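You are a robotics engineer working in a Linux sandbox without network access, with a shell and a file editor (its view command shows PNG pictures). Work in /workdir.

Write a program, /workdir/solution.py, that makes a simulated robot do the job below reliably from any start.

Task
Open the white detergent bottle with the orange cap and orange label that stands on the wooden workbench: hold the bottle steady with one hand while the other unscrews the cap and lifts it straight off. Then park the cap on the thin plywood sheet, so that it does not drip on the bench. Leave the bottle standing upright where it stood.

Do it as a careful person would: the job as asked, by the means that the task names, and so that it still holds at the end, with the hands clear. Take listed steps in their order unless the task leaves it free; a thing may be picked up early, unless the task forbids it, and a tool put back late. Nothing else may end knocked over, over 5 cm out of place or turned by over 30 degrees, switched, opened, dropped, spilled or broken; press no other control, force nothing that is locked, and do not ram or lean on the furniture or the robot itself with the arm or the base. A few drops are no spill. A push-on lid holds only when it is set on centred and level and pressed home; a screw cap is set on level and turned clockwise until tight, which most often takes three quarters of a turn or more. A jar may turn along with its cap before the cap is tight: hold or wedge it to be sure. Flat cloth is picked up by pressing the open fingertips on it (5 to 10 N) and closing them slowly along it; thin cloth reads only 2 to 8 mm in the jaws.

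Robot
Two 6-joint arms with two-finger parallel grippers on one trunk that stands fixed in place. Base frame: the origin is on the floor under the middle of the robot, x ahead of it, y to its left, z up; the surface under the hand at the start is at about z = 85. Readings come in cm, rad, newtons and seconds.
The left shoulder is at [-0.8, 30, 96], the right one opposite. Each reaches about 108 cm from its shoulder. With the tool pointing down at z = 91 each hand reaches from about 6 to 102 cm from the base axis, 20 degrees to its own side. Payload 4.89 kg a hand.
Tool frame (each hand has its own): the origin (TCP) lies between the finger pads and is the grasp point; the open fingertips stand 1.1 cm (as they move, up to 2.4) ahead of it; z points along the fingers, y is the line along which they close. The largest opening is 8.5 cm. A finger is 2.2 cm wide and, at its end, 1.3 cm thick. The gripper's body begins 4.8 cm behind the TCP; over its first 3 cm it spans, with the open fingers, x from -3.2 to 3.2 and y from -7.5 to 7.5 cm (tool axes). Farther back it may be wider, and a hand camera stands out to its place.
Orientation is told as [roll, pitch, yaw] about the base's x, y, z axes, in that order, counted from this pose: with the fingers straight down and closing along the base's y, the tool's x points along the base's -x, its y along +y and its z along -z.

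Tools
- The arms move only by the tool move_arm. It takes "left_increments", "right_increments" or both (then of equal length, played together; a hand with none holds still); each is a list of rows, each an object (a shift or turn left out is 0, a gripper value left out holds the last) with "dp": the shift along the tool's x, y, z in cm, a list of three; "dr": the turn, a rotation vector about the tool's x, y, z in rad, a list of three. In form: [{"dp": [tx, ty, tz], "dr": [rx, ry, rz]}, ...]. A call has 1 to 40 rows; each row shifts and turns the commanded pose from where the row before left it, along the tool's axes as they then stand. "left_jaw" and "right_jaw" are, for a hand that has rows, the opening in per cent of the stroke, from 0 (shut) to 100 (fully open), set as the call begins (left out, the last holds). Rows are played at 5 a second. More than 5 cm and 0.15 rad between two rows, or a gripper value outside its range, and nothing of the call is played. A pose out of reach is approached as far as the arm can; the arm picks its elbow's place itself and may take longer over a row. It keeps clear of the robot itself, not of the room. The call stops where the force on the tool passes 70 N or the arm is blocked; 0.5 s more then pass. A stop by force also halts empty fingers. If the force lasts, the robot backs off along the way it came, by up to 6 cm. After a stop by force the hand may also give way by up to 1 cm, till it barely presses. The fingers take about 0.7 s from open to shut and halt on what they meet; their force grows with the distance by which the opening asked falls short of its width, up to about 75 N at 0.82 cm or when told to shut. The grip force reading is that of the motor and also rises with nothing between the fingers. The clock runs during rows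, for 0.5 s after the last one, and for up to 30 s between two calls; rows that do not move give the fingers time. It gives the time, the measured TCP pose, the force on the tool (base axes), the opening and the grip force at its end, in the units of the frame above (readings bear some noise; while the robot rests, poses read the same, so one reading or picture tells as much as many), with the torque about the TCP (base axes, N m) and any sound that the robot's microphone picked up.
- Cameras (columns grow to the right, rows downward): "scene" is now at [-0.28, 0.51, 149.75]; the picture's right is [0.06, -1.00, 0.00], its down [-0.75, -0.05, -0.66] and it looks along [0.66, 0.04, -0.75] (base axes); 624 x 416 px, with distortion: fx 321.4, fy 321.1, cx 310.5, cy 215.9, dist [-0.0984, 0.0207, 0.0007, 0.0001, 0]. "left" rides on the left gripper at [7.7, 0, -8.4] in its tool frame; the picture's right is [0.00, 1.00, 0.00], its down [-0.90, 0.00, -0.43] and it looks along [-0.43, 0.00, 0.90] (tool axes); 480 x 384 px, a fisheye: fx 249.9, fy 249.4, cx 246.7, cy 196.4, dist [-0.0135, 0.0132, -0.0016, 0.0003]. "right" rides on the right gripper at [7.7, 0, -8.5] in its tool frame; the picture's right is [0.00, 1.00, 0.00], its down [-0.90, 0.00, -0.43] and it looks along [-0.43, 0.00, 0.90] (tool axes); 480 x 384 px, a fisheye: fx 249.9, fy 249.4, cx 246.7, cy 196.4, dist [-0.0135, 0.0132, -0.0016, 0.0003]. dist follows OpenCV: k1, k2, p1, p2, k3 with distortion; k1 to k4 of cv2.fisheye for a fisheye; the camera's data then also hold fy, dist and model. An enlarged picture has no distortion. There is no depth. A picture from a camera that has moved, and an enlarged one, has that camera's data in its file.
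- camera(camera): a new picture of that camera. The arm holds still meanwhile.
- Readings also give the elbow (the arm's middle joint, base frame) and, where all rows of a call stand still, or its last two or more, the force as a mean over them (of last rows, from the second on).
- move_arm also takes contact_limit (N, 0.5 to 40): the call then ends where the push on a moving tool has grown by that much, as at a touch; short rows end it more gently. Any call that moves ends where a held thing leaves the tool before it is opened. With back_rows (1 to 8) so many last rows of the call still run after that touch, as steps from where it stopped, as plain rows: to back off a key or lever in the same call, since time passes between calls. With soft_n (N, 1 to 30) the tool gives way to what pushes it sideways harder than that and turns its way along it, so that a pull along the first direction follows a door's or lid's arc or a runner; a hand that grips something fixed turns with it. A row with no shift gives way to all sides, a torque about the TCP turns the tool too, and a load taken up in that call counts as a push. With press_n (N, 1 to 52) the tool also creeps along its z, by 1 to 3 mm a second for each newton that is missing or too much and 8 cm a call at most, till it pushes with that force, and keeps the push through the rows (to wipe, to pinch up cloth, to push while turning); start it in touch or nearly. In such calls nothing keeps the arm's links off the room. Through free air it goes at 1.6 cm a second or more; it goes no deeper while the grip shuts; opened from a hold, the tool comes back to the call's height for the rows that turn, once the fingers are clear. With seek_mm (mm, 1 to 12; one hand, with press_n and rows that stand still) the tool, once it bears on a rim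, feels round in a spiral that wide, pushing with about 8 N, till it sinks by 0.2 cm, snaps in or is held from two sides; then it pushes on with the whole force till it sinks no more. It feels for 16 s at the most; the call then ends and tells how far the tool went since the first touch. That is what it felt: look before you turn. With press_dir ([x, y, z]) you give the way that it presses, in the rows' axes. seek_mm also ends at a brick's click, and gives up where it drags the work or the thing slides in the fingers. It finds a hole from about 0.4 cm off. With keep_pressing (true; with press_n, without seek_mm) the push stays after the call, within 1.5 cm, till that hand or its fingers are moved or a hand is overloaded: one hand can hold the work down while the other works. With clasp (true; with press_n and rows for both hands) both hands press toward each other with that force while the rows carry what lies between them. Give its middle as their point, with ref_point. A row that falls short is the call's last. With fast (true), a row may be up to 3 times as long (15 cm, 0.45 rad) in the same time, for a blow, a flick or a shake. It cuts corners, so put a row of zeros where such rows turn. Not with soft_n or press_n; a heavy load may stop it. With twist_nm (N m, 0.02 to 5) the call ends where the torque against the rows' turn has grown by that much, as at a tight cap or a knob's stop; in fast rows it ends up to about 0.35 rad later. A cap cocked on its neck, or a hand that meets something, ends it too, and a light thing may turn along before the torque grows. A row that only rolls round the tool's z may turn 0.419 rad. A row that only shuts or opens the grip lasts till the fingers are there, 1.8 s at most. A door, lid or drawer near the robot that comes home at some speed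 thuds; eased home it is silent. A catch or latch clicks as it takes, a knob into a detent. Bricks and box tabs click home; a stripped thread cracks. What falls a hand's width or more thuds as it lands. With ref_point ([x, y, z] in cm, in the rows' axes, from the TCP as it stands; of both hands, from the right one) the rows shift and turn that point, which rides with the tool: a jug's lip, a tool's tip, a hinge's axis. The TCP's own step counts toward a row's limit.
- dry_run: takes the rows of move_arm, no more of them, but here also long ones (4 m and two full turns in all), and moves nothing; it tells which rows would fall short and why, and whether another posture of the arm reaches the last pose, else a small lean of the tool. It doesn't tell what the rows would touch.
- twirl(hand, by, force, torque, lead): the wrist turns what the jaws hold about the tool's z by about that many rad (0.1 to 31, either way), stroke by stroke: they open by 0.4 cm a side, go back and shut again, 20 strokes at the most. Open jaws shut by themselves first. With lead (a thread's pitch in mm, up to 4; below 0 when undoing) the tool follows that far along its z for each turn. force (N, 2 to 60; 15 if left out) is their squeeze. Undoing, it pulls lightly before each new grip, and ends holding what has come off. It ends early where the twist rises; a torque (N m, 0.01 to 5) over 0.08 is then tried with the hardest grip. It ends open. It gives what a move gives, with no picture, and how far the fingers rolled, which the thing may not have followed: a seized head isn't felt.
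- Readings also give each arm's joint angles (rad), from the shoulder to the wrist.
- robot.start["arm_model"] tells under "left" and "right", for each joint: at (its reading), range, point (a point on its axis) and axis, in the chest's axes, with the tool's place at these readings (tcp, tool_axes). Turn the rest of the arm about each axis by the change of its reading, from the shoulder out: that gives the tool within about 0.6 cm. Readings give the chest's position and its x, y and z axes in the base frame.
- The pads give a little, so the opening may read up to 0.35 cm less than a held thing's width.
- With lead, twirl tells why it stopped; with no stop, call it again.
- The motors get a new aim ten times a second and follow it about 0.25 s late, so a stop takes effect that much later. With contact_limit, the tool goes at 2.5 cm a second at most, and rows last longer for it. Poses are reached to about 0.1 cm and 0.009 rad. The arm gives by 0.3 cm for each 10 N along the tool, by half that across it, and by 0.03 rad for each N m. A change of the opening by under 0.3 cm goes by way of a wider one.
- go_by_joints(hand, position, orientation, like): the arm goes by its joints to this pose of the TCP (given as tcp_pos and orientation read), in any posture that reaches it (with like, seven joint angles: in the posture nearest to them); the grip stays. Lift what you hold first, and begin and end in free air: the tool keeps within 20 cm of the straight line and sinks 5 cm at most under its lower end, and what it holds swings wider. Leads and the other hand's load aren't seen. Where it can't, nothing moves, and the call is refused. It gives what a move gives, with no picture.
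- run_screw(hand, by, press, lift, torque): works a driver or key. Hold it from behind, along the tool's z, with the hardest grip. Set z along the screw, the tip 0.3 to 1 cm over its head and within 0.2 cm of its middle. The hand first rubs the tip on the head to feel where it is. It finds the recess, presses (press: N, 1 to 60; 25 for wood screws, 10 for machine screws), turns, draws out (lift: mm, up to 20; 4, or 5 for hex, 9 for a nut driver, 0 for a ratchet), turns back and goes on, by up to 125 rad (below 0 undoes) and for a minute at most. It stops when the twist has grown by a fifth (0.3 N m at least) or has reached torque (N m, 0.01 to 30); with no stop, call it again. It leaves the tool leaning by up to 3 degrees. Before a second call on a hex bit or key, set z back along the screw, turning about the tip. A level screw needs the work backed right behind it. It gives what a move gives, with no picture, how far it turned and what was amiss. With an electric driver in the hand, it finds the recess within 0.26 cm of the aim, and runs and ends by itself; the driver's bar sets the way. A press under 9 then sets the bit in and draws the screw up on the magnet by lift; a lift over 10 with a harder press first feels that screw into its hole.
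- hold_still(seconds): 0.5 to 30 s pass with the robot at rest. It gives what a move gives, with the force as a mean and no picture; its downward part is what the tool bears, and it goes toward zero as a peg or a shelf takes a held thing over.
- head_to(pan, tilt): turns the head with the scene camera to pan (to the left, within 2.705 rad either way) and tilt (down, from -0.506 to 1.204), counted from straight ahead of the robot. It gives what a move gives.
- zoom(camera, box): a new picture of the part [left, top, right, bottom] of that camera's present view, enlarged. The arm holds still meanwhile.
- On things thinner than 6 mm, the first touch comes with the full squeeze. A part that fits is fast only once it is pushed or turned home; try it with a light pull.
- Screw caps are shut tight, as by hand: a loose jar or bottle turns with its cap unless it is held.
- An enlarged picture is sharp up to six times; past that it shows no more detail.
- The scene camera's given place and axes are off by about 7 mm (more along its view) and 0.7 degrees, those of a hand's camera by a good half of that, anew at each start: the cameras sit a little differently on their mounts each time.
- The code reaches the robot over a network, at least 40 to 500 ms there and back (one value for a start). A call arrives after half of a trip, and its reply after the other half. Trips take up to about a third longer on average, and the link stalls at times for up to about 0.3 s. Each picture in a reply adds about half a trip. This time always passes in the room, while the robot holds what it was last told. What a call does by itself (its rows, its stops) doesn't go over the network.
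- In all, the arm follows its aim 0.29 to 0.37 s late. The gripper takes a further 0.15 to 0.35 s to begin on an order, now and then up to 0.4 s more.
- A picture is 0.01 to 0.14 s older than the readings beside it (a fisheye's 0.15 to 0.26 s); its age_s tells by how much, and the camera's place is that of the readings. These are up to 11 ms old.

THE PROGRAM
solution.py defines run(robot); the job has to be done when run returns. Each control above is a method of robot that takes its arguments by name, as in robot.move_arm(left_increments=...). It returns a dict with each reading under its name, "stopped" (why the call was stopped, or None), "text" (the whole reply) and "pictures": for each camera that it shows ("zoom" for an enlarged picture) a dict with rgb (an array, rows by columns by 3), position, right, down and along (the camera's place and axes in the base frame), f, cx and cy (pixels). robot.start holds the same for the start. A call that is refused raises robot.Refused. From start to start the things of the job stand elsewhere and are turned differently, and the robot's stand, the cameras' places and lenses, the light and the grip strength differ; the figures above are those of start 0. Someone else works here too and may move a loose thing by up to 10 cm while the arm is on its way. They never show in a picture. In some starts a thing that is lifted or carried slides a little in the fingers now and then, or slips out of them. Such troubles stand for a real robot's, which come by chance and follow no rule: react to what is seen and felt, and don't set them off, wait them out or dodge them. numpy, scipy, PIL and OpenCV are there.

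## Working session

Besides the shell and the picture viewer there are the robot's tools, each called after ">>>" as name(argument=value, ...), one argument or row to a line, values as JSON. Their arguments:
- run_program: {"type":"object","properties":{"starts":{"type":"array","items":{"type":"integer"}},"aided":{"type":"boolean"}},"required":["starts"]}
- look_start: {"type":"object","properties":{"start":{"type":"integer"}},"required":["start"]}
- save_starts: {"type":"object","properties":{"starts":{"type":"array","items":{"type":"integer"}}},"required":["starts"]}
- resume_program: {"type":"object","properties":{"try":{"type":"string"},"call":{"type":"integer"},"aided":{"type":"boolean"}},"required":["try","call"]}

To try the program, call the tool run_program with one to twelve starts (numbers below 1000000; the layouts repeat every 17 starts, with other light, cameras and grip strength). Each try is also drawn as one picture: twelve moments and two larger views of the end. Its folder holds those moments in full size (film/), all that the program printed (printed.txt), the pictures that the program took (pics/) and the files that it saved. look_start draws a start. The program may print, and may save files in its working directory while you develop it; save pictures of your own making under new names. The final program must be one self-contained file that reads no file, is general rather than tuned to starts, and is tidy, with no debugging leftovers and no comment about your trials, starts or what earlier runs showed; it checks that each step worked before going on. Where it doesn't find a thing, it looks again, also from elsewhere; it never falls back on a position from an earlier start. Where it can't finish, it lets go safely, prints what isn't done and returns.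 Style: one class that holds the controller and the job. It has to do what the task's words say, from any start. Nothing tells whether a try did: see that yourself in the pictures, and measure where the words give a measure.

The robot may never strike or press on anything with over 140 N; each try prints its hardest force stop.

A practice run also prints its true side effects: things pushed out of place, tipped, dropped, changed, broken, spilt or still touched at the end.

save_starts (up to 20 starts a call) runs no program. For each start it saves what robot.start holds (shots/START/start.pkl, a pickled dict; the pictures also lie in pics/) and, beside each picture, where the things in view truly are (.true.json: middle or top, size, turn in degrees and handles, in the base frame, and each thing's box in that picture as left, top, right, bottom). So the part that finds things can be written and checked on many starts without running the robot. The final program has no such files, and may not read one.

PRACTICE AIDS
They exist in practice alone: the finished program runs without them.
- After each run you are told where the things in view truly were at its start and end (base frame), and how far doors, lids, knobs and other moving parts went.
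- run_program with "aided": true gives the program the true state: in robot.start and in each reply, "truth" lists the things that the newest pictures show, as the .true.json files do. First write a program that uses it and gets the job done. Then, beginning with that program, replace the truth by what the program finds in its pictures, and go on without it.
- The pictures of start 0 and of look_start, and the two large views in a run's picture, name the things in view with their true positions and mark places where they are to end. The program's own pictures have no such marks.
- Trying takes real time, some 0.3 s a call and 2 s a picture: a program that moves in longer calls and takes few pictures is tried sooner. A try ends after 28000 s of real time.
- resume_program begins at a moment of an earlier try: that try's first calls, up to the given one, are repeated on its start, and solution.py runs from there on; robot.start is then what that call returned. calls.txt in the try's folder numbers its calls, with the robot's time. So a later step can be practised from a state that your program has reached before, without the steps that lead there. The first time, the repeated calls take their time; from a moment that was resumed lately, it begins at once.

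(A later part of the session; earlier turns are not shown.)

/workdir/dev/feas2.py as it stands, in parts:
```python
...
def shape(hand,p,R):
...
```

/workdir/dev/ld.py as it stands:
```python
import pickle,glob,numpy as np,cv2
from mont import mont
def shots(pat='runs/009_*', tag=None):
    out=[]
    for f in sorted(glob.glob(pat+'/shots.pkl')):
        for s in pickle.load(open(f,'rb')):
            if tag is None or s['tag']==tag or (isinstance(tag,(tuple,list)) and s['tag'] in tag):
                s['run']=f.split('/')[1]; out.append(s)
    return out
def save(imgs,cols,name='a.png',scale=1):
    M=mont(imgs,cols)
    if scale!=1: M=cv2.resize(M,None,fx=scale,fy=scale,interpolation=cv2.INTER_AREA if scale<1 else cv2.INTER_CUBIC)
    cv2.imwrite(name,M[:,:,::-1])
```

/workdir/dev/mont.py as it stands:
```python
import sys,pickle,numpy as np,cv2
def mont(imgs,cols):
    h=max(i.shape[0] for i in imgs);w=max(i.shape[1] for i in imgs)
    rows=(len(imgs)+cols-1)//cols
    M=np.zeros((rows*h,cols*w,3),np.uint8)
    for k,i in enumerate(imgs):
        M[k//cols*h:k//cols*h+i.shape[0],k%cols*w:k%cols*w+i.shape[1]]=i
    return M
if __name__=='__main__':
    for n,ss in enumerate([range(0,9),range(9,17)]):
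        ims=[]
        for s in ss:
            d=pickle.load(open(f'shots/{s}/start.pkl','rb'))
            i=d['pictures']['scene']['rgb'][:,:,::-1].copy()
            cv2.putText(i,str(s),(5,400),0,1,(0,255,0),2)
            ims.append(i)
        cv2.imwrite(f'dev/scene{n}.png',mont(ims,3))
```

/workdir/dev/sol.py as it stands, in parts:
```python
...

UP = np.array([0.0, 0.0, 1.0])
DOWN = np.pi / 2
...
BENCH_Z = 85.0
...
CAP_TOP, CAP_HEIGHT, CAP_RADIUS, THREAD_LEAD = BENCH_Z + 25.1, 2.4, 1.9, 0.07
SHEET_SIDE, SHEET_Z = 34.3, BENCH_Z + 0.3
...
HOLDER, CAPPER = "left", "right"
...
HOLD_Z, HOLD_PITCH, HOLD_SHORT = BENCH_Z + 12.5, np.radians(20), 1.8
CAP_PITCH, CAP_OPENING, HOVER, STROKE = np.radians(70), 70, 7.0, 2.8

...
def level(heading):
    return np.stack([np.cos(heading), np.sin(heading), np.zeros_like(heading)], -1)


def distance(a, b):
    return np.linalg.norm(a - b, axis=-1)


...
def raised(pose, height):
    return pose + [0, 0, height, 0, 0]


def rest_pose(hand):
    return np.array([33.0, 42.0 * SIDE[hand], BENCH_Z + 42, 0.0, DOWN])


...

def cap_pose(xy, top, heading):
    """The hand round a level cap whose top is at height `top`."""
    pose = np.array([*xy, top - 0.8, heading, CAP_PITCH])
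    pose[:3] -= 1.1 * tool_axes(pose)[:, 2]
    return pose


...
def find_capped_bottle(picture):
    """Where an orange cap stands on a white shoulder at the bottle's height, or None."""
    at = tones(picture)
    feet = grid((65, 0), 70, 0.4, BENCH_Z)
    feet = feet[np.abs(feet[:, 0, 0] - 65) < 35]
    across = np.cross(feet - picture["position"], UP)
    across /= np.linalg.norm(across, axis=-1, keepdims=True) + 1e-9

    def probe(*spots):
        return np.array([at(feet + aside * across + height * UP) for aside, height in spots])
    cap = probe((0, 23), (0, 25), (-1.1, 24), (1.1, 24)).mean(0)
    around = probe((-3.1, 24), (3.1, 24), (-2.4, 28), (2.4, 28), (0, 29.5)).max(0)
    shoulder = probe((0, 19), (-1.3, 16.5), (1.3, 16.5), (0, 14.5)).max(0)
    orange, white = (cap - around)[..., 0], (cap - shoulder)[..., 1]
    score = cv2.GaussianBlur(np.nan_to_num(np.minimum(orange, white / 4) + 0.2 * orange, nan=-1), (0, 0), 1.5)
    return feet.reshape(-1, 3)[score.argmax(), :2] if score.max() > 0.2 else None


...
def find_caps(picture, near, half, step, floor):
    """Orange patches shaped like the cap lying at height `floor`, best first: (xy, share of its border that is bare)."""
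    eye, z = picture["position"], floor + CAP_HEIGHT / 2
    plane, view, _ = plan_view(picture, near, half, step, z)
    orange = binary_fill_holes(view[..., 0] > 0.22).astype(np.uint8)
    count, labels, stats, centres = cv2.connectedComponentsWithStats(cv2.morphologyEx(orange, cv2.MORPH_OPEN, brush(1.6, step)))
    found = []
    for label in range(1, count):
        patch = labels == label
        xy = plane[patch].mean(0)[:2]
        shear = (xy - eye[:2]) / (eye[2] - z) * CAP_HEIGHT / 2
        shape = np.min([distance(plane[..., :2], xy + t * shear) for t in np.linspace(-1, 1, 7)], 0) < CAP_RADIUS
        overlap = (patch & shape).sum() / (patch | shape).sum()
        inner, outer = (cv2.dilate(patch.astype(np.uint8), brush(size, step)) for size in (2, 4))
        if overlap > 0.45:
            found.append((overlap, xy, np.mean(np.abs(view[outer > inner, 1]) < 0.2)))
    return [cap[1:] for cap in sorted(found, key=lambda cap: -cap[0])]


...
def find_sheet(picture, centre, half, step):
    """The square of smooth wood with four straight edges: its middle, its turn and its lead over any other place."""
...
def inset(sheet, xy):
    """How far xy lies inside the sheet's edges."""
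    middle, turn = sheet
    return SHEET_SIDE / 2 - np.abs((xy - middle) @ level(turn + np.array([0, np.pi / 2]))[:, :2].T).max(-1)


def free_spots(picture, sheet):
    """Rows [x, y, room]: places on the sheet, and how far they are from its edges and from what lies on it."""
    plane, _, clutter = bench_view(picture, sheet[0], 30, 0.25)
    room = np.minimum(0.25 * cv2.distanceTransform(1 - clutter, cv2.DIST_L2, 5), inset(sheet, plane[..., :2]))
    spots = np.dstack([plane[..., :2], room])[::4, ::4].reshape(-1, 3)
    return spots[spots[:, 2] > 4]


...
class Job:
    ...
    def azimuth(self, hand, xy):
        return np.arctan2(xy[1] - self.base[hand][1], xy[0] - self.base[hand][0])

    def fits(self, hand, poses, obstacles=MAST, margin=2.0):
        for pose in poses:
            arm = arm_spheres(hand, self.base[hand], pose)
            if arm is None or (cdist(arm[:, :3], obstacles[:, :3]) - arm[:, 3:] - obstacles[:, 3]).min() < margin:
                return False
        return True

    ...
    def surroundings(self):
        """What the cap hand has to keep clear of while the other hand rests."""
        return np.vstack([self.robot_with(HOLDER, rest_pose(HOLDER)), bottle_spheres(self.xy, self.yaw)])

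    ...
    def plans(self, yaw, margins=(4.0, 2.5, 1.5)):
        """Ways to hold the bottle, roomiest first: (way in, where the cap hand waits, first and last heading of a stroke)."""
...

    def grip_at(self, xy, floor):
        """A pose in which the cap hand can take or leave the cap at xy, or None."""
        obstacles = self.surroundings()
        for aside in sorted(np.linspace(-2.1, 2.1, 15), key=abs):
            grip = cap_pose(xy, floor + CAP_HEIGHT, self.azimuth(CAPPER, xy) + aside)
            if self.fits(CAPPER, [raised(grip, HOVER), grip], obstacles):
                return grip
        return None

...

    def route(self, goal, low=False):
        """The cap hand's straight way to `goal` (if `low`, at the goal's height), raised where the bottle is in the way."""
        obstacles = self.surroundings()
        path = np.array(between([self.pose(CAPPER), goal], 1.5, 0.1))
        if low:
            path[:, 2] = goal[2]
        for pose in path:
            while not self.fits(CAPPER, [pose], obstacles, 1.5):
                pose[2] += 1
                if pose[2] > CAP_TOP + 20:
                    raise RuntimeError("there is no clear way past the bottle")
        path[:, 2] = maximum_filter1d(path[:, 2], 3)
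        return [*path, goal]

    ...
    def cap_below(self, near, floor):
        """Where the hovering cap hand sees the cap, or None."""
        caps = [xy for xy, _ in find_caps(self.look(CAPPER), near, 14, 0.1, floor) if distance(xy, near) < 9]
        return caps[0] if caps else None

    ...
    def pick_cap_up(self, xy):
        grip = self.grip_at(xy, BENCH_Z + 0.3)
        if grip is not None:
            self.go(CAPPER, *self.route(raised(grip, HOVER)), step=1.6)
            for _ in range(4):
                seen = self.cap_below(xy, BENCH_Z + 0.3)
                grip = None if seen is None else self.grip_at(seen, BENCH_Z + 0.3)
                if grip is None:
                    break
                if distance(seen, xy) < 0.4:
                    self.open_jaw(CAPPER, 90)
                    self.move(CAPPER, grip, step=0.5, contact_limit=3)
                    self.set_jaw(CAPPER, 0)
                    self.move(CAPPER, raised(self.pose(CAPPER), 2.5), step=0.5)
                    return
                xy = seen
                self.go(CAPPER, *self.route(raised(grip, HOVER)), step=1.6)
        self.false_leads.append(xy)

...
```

```bash
cd /workdir/dev && python - <<'E'
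s=open('sol.py').read()
def rep(a,b):
    global s
    assert s.count(a)==1,(s.count(a),a)
    s=s.replace(a,b)
rep('''    orange, white = (cap - around)[..., 0], (cap - shoulder)[..., 1]
    score = cv2.GaussianBlur(np.nan_to_num(np.minimum(orange, white / 4) + 0.2 * orange, nan=-1), (0, 0), 1.5)
    return feet.reshape(-1, 3)[score.argmax(), :2] if score.max() > 0.2 else None
''','''    wood = np.fmax(*probe((-8, 7), (8, 7)))
    orange, white = (cap - around)[..., 0], (wood - shoulder)[..., 1]
    score = cv2.GaussianBlur(np.nan_to_num(np.minimum(orange, white) + 0.2 * orange, nan=-1), (0, 0), 1.5)
    if DBG: print('%.2f'%score.max(), orange.flat[score.argmax()].round(2), white.flat[score.argmax()].round(2), end=' ')
    return feet.reshape(-1, 3)[score.argmax(), :2] if score.max() > 0.18 else None
''')
rep("        if overlap > 0.45:\n","        if overlap > 0.45 and patch.sum() < 1.4 * shape.sum():\n")
rep("    count, labels, stats, centres = cv2.connectedComponentsWithStats(","    count, labels = cv2.connectedComponents(")
rep('''def cap_pose(xy, top, heading):
    """The hand round a level cap whose top is at height `top`."""
    pose = np.array([*xy, top - 0.8, heading, CAP_PITCH])''','''def cap_pose(xy, top, heading, pitch=CAP_PITCH):
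    """The hand round a level cap whose top is at height `top`."""
    pose = np.array([*xy, top - 0.8, heading, pitch])''')
rep("CAP_PITCH, CAP_OPENING, HOVER, STROKE = np.radians(70), 70, 7.0, 2.8","CAP_PITCH, REACHING_PITCH = np.radians(70), np.radians(55)\nCAP_OPENING, HOVER, STROKE = 70, 7.0, 2.8")
a=s.index("    def grip_at(self"); b=s.index("    def route(self")
s=s[:a]+'''    def grip_at(self, xy, pitches=(CAP_PITCH, REACHING_PITCH)):
        """A pose for taking or leaving the cap at xy with the whole arm clear of the bottle, or None."""
        obstacles = self.surroundings()
        for pitch in pitches:
            for aside in sorted(np.linspace(-2.1, 2.1, 15), key=abs):
                grip = cap_pose(xy, SHEET_Z + CAP_HEIGHT, self.azimuth(CAPPER, xy) + aside, pitch)
                if self.fits(CAPPER, [grip, raised(grip, HOVER)], obstacles):
                    return grip
        return None

    def parking_pose(self):
        """The roomiest spot on the sheet that the cap hand reaches, if it can be without tilting the cap."""
        merit = np.minimum(self.spots[:, 2], 9) - 0.05 * distance(self.spots[:, :2], self.base[CAPPER][:2])
        spots = self.spots[np.argsort(-merit)]
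        for room, pitch in ((7, CAP_PITCH), (4, REACHING_PITCH), (4, CAP_PITCH)):
            for spot in spots[spots[:, 2] > room]:
                grip = self.grip_at(spot[:2], [pitch])
                if grip is not None:
                    return grip
        raise RuntimeError("no free spot on the sheet is in reach")

'''+s[b:]
rep("grip = self.grip_at(xy, BENCH_Z + 0.3)","grip = self.grip_at(xy)")
rep("self.grip_at(seen, BENCH_Z + 0.3)","self.grip_at(seen)")
rep("self.cap_below(xy, BENCH_Z + 0.3)","self.cap_below(xy, SHEET_Z)")
rep("UP = np.array","DBG = False\nUP = np.array")
open('sol.py','w').write(s)
E
cat > t6.py <<'E'
from ld import *; import sol; from sol import *
import json
sol.DBG=True
np.set_printoptions(precision=2,suppress=True)
S=shots('runs/00[89]_*','scene')
for s in range(17):
    p=pickle.load(open(f'shots/{s}/start.pkl','rb'))['pictures']['scene']; p['run']=f'shot{s}'
    p['truth']={t['name']:t for t in json.load(open(f'shots/{s}/pics/000_scene.true.json'))['things']}; S.append(p)
for s in S:
    T=np.array(s['truth']['detergent bottle']['centre'][:2]); r=find_capped_bottle(s)
    print(s['run'],r is not None and r-T,[(x,round(float(b),2)) for x,b in find_caps(s,(75,0),65,.25,85)])
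for s in shots('runs/009_*','end'):
    print(s['run'],find_capped_bottle(s))
E
python t6.py
cat > t7.py <<'E'
from sol import *
from ld import shots
import json,pickle,sys,time
np.set_printoptions(precision=1,suppress=True,linewidth=250)
z=shots('runs/009_start13','sheet')[0]; c=np.array(z['truth']['plywood sheet']['centre'][:2])
f=find_sheet(z,c,15,.25); SP=free_spots(z,f[:2]); SP[:,:2]-=f[0]
class R: pass
r=R();r.start=pickle.load(open(f'shots/0/start.pkl','rb'))
j=Job(r)
def one(xy,yaw,sh,verbose):
    j.xy,j.yaw=xy,yaw; j.spots=SP+[*sh,0]; t0=time.time()
    pl=next(j.plans(yaw),None)
    wait=pl[1] if pl else cap_pose(xy,CAP_TOP+7,j.azimuth('right',xy))
    try:
        g=j.parking_pose()
        j.pose=lambda h: wait
        P=np.array(j.route(raised(g,2.5),True))
        j.pose=lambda h: raised(g,7)
        Q=j.route(rest_pose('right'))
    except RuntimeError as e:
        return 'E('+str(e)[:12]+')'
    if not verbose: return '.' if g[4]>1.1 else 'p'
    return '%.1fs'%(time.time()-t0)+' spot %s inset %.1f aside %.1f pitch %.0f z %s'%(g[:2]-sh,inset((sh,f[1]),g[:2]),g[3]-j.azimuth('right',g),np.degrees(g[4]),P[::2,2].round().astype(int))
for s in map(int,sys.argv[1:]):
    T=json.load(open(f'shots/{s}/pics/000_scene.true.json'))['things']
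    xy=np.array(T[0]['centre'][:2]); sh=np.array([x for x in T if x['name'].startswith('ply')][0]['centre'][:2]); yaw=np.radians(T[0]['yaw'])
    print(s,one(xy,yaw,sh,1),''.join(one(xy+9*level(a)[:2],yaw,sh+2.5*level(3*a)[:2],0) for a in np.arange(8)*np.pi/4),flush=True)
E
python t7.py 0 1 2 3 4 5 6 7 8 > /tmp/a.txt & python t7.py 9 10 11 12 13 14 15 16 > /tmp/b.txt; wait; cat /tmp/a.txt /tmp/b.txt
```

```text
0.35 0.36 0.33 008_start14 [-0.9  0.9] [(array([ 58.41, -49.62]), 0.34)]
0.34 0.32 0.36 008_start2 [0.2 1.5] [(array([ 81.18, -27.93]), 0.35)]
0.36 0.43 0.32 008_start6 [-0.7  1.3] []
0.44 0.43 0.42 009_start1 [-1.9  0.2] []
0.42 0.43 0.41 009_start12 [-1.5  0.9] []
0.35 0.34 0.43 009_start13 [-0.3  0.7] []
0.34 0.37 0.32 009_start14 [-0.9  0.9] [(array([ 57.82, -48.9 ]), 0.36)]
0.31 0.42 0.26 009_start16 [ 0.5 -0.9] [(array([ 56.05, -30.05]), 0.35)]
0.39 0.4 0.4 009_start3 [ 1.1 -1.4] []
0.36 0.34 0.57 009_start4 [ 2.9 -1. ] []
0.40 0.4 0.4 009_start5 [0.3 0.8] [(array([ 55.33, -12.05]), 0.61)]
0.36 0.42 0.33 009_start6 [-0.7  1.3] []
0.37 0.37 0.42 009_start7 [-0.3 -0.8] []
0.40 0.45 0.35 009_start8 [-0.4  2.4] []
0.30 0.47 0.24 009_start9 [-0.8  0. ] []
0.40 0.4 0.37 shot0 [-3.3  3. ] [(array([116.29,  17.04]), 0.79), (array([115.56,  44.05]), 0.82), (array([125.64,  57.47]), 0.68)]
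0.44 0.44 0.46 shot1 [-2.3  0.6] [(array([122.35,  25.22]), 0.87), (array([131.19,  63.48]), 0.47)]
0.37 0.4 0.34 shot2 [0.6 1.5] [(array([ 81.82, -28.1 ]), 0.37), (array([135.47,  25.28]), 0.3)]
0.38 0.36 0.4 shot3 [ 0.7 -1.4] [(array([118.94,  23.3 ]), 0.69), (array([128.15, -15.16]), 0.47)]
0.36 0.36 0.54 shot4 [ 2.1 -0.6] []
0.39 0.38 0.44 shot5 [-0.1  0.8] [(array([ 55.41, -12.18]), 0.62)]
0.37 0.43 0.31 shot6 [-0.7  0.9] [(array([118.37,  20.7 ]), 0.35), (array([119.3 ,  -5.05]), 0.23)]
0.38 0.37 0.46 shot7 [-0.3 -0.4] []
0.42 0.46 0.38 shot8 [-1.2  2.4] []
0.33 0.48 0.26 shot9 [-0.8  0.4] [(array([126.08,  34.5 ]), 0.46)]
0.39 0.38 0.4 shot10 [-0.8  1.5] [(array([120.68,  20.12]), 0.8), (array([120.03,  48.32]), 0.81), (array([129.97,  62.73]), 0.72)]
0.41 0.4 0.5 shot11 [-1.1  0.2] [(array([132.46,  43.77]), 0.86), (array([134.79,  53.01]), 1.0)]
0.41 0.41 0.44 shot12 [-1.9  0.5] []
0.40 0.4 0.42 shot13 [-1.1  1.1] []
0.34 0.34 0.35 shot14 [-0.5  0.9] [(array([ 58.88, -49.09]), 0.4), (array([ 10.78, -37.68]), 0.68)]
0.41 0.43 0.37 shot15 [ 0.7 -0.2] [(array([ 67.92, -24.3 ]), 0.51), (array([121.33, -63.78]), 0.45)]
0.32 0.45 0.26 shot16 [ 0.1 -0.5] [(array([ 56.01, -29.36]), 0.36)]
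0.11 0.16 0.13 009_start1 None
0.05 0.07 0.05 009_start12 None
0.10 0.37 0.09 009_start13 None
0.05 0.06 0.08 009_start14 None
0.09 0.23 0.09 009_start16 None
0.06 0.08 0.05 009_start3 None
0.10 0.37 0.06 009_start4 None
0.07 0.21 0.05 009_start5 None
0.15 0.35 0.21 009_start6 None
0.07 0.34 0.01 009_start7 None
0.12 0.37 0.1 009_start8 None
0 1.2s spot [-6.4 -8.1] inset 8.8 aside -0.3 pitch 70 z [115 115 113 108 108 108 107  98  97  97  97  97  96  94  93  91  90  90  90] ..pp....
1 1.2s spot [-8.4 -0.9] inset 8.9 aside -0.9 pitch 70 z [115 115 114 110 109 109 108 106  98  98  98  98  96  94  92  90  90] ........
2 1.2s spot [-6.4 -8. ] inset 8.8 aside -0.6 pitch 70 z [115 115 114 110 109 109 108 105  98  98  98  98  97  94  90  90] ...p....
3 1.4s spot [-6.3 -8.2] inset 8.8 aside 0.0 pitch 70 z [115 115 114 109 109 109 108 104  97  97  97  97  97  95  91  90  90  90  90] ........
4 1.4s spot [-6.3 -9.2] inset 8.5 aside 0.0 pitch 70 z [115 115 114 110 109 109 108 105  97  97  97  97  97  96  93  90  90] ...p....
5 1.1s spot [-6.3 -8.2] inset 8.8 aside 0.0 pitch 70 z [115 115 114 113 111 106  95  96  96  96  95  94  91  90  90  90] ........
6 3.0s spot [-6.4 -8.1] inset 8.8 aside -0.3 pitch 70 z [115 115 114 113 110 104  98  98  97  97  96  94  93  91  90  90  90  90] ........
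7 1.5s spot [-6.3 -8.2] inset 8.8 aside -0.0 pitch 70 z [115 115 113 109 109 109 107 101  97  97  97  97  96  95  91  90  90  90] ........
8 3.8s spot [ -5.1 -10.6] inset 8.4 aside 0.9 pitch 55 z [116 115 114 112 110 106  95  95  95  95  93  90  90  90  90  90  90] p....p..
9 3.6s spot [ -6.1 -12.4] inset 6.9 aside 0.9 pitch 70 z [115 115 114 110 109 109 108 104  98  97  96  94  90  90  90  90  90] p....p..
10 1.2s spot [-6.3 -8.2] inset 8.8 aside 0.0 pitch 70 z [115 115 113 108 108 108 106  98  97  97  97  97  96  94  93  91  90  90  90  90] ...p....
11 1.1s spot [-6.3 -8.2] inset 8.8 aside -0.0 pitch 70 z [115 115 114 113 111 106 100  93  93  93  92  90  90  90  90  90] ........
12 1.1s spot [-6.1 -8.3] inset 8.9 aside 0.6 pitch 70 z [115 115 114 113 112 111 105 100  90  90  90  90  90] ........
13 1.4s spot [-6.3 -9.2] inset 8.5 aside 0.0 pitch 70 z [115 115 114 109 109 109 108 105  97  97  97  97  97  95  92  90  90  90] ...p....
14 1.7s spot [-6.3 -8.2] inset 8.8 aside 0.0 pitch 70 z [115 115 113 104  94  94  94  94  93  90  90  90  90  90  90  90  90  90  90  90  90  90] ........
15 1.0s spot [-6.3 -7.8] inset 8.9 aside -1.2 pitch 70 z [115 115 114 111 109 109 108 104  98  98  98  97  94  91  90  90] ........
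16 2.6s spot [-9.4 -0. ] inset 8.1 aside -0.6 pitch 70 z [115 115 113 112 104  96  96  95  94  92  90  90  90  90  90  90  90  90  90  90  90] ...p....
```

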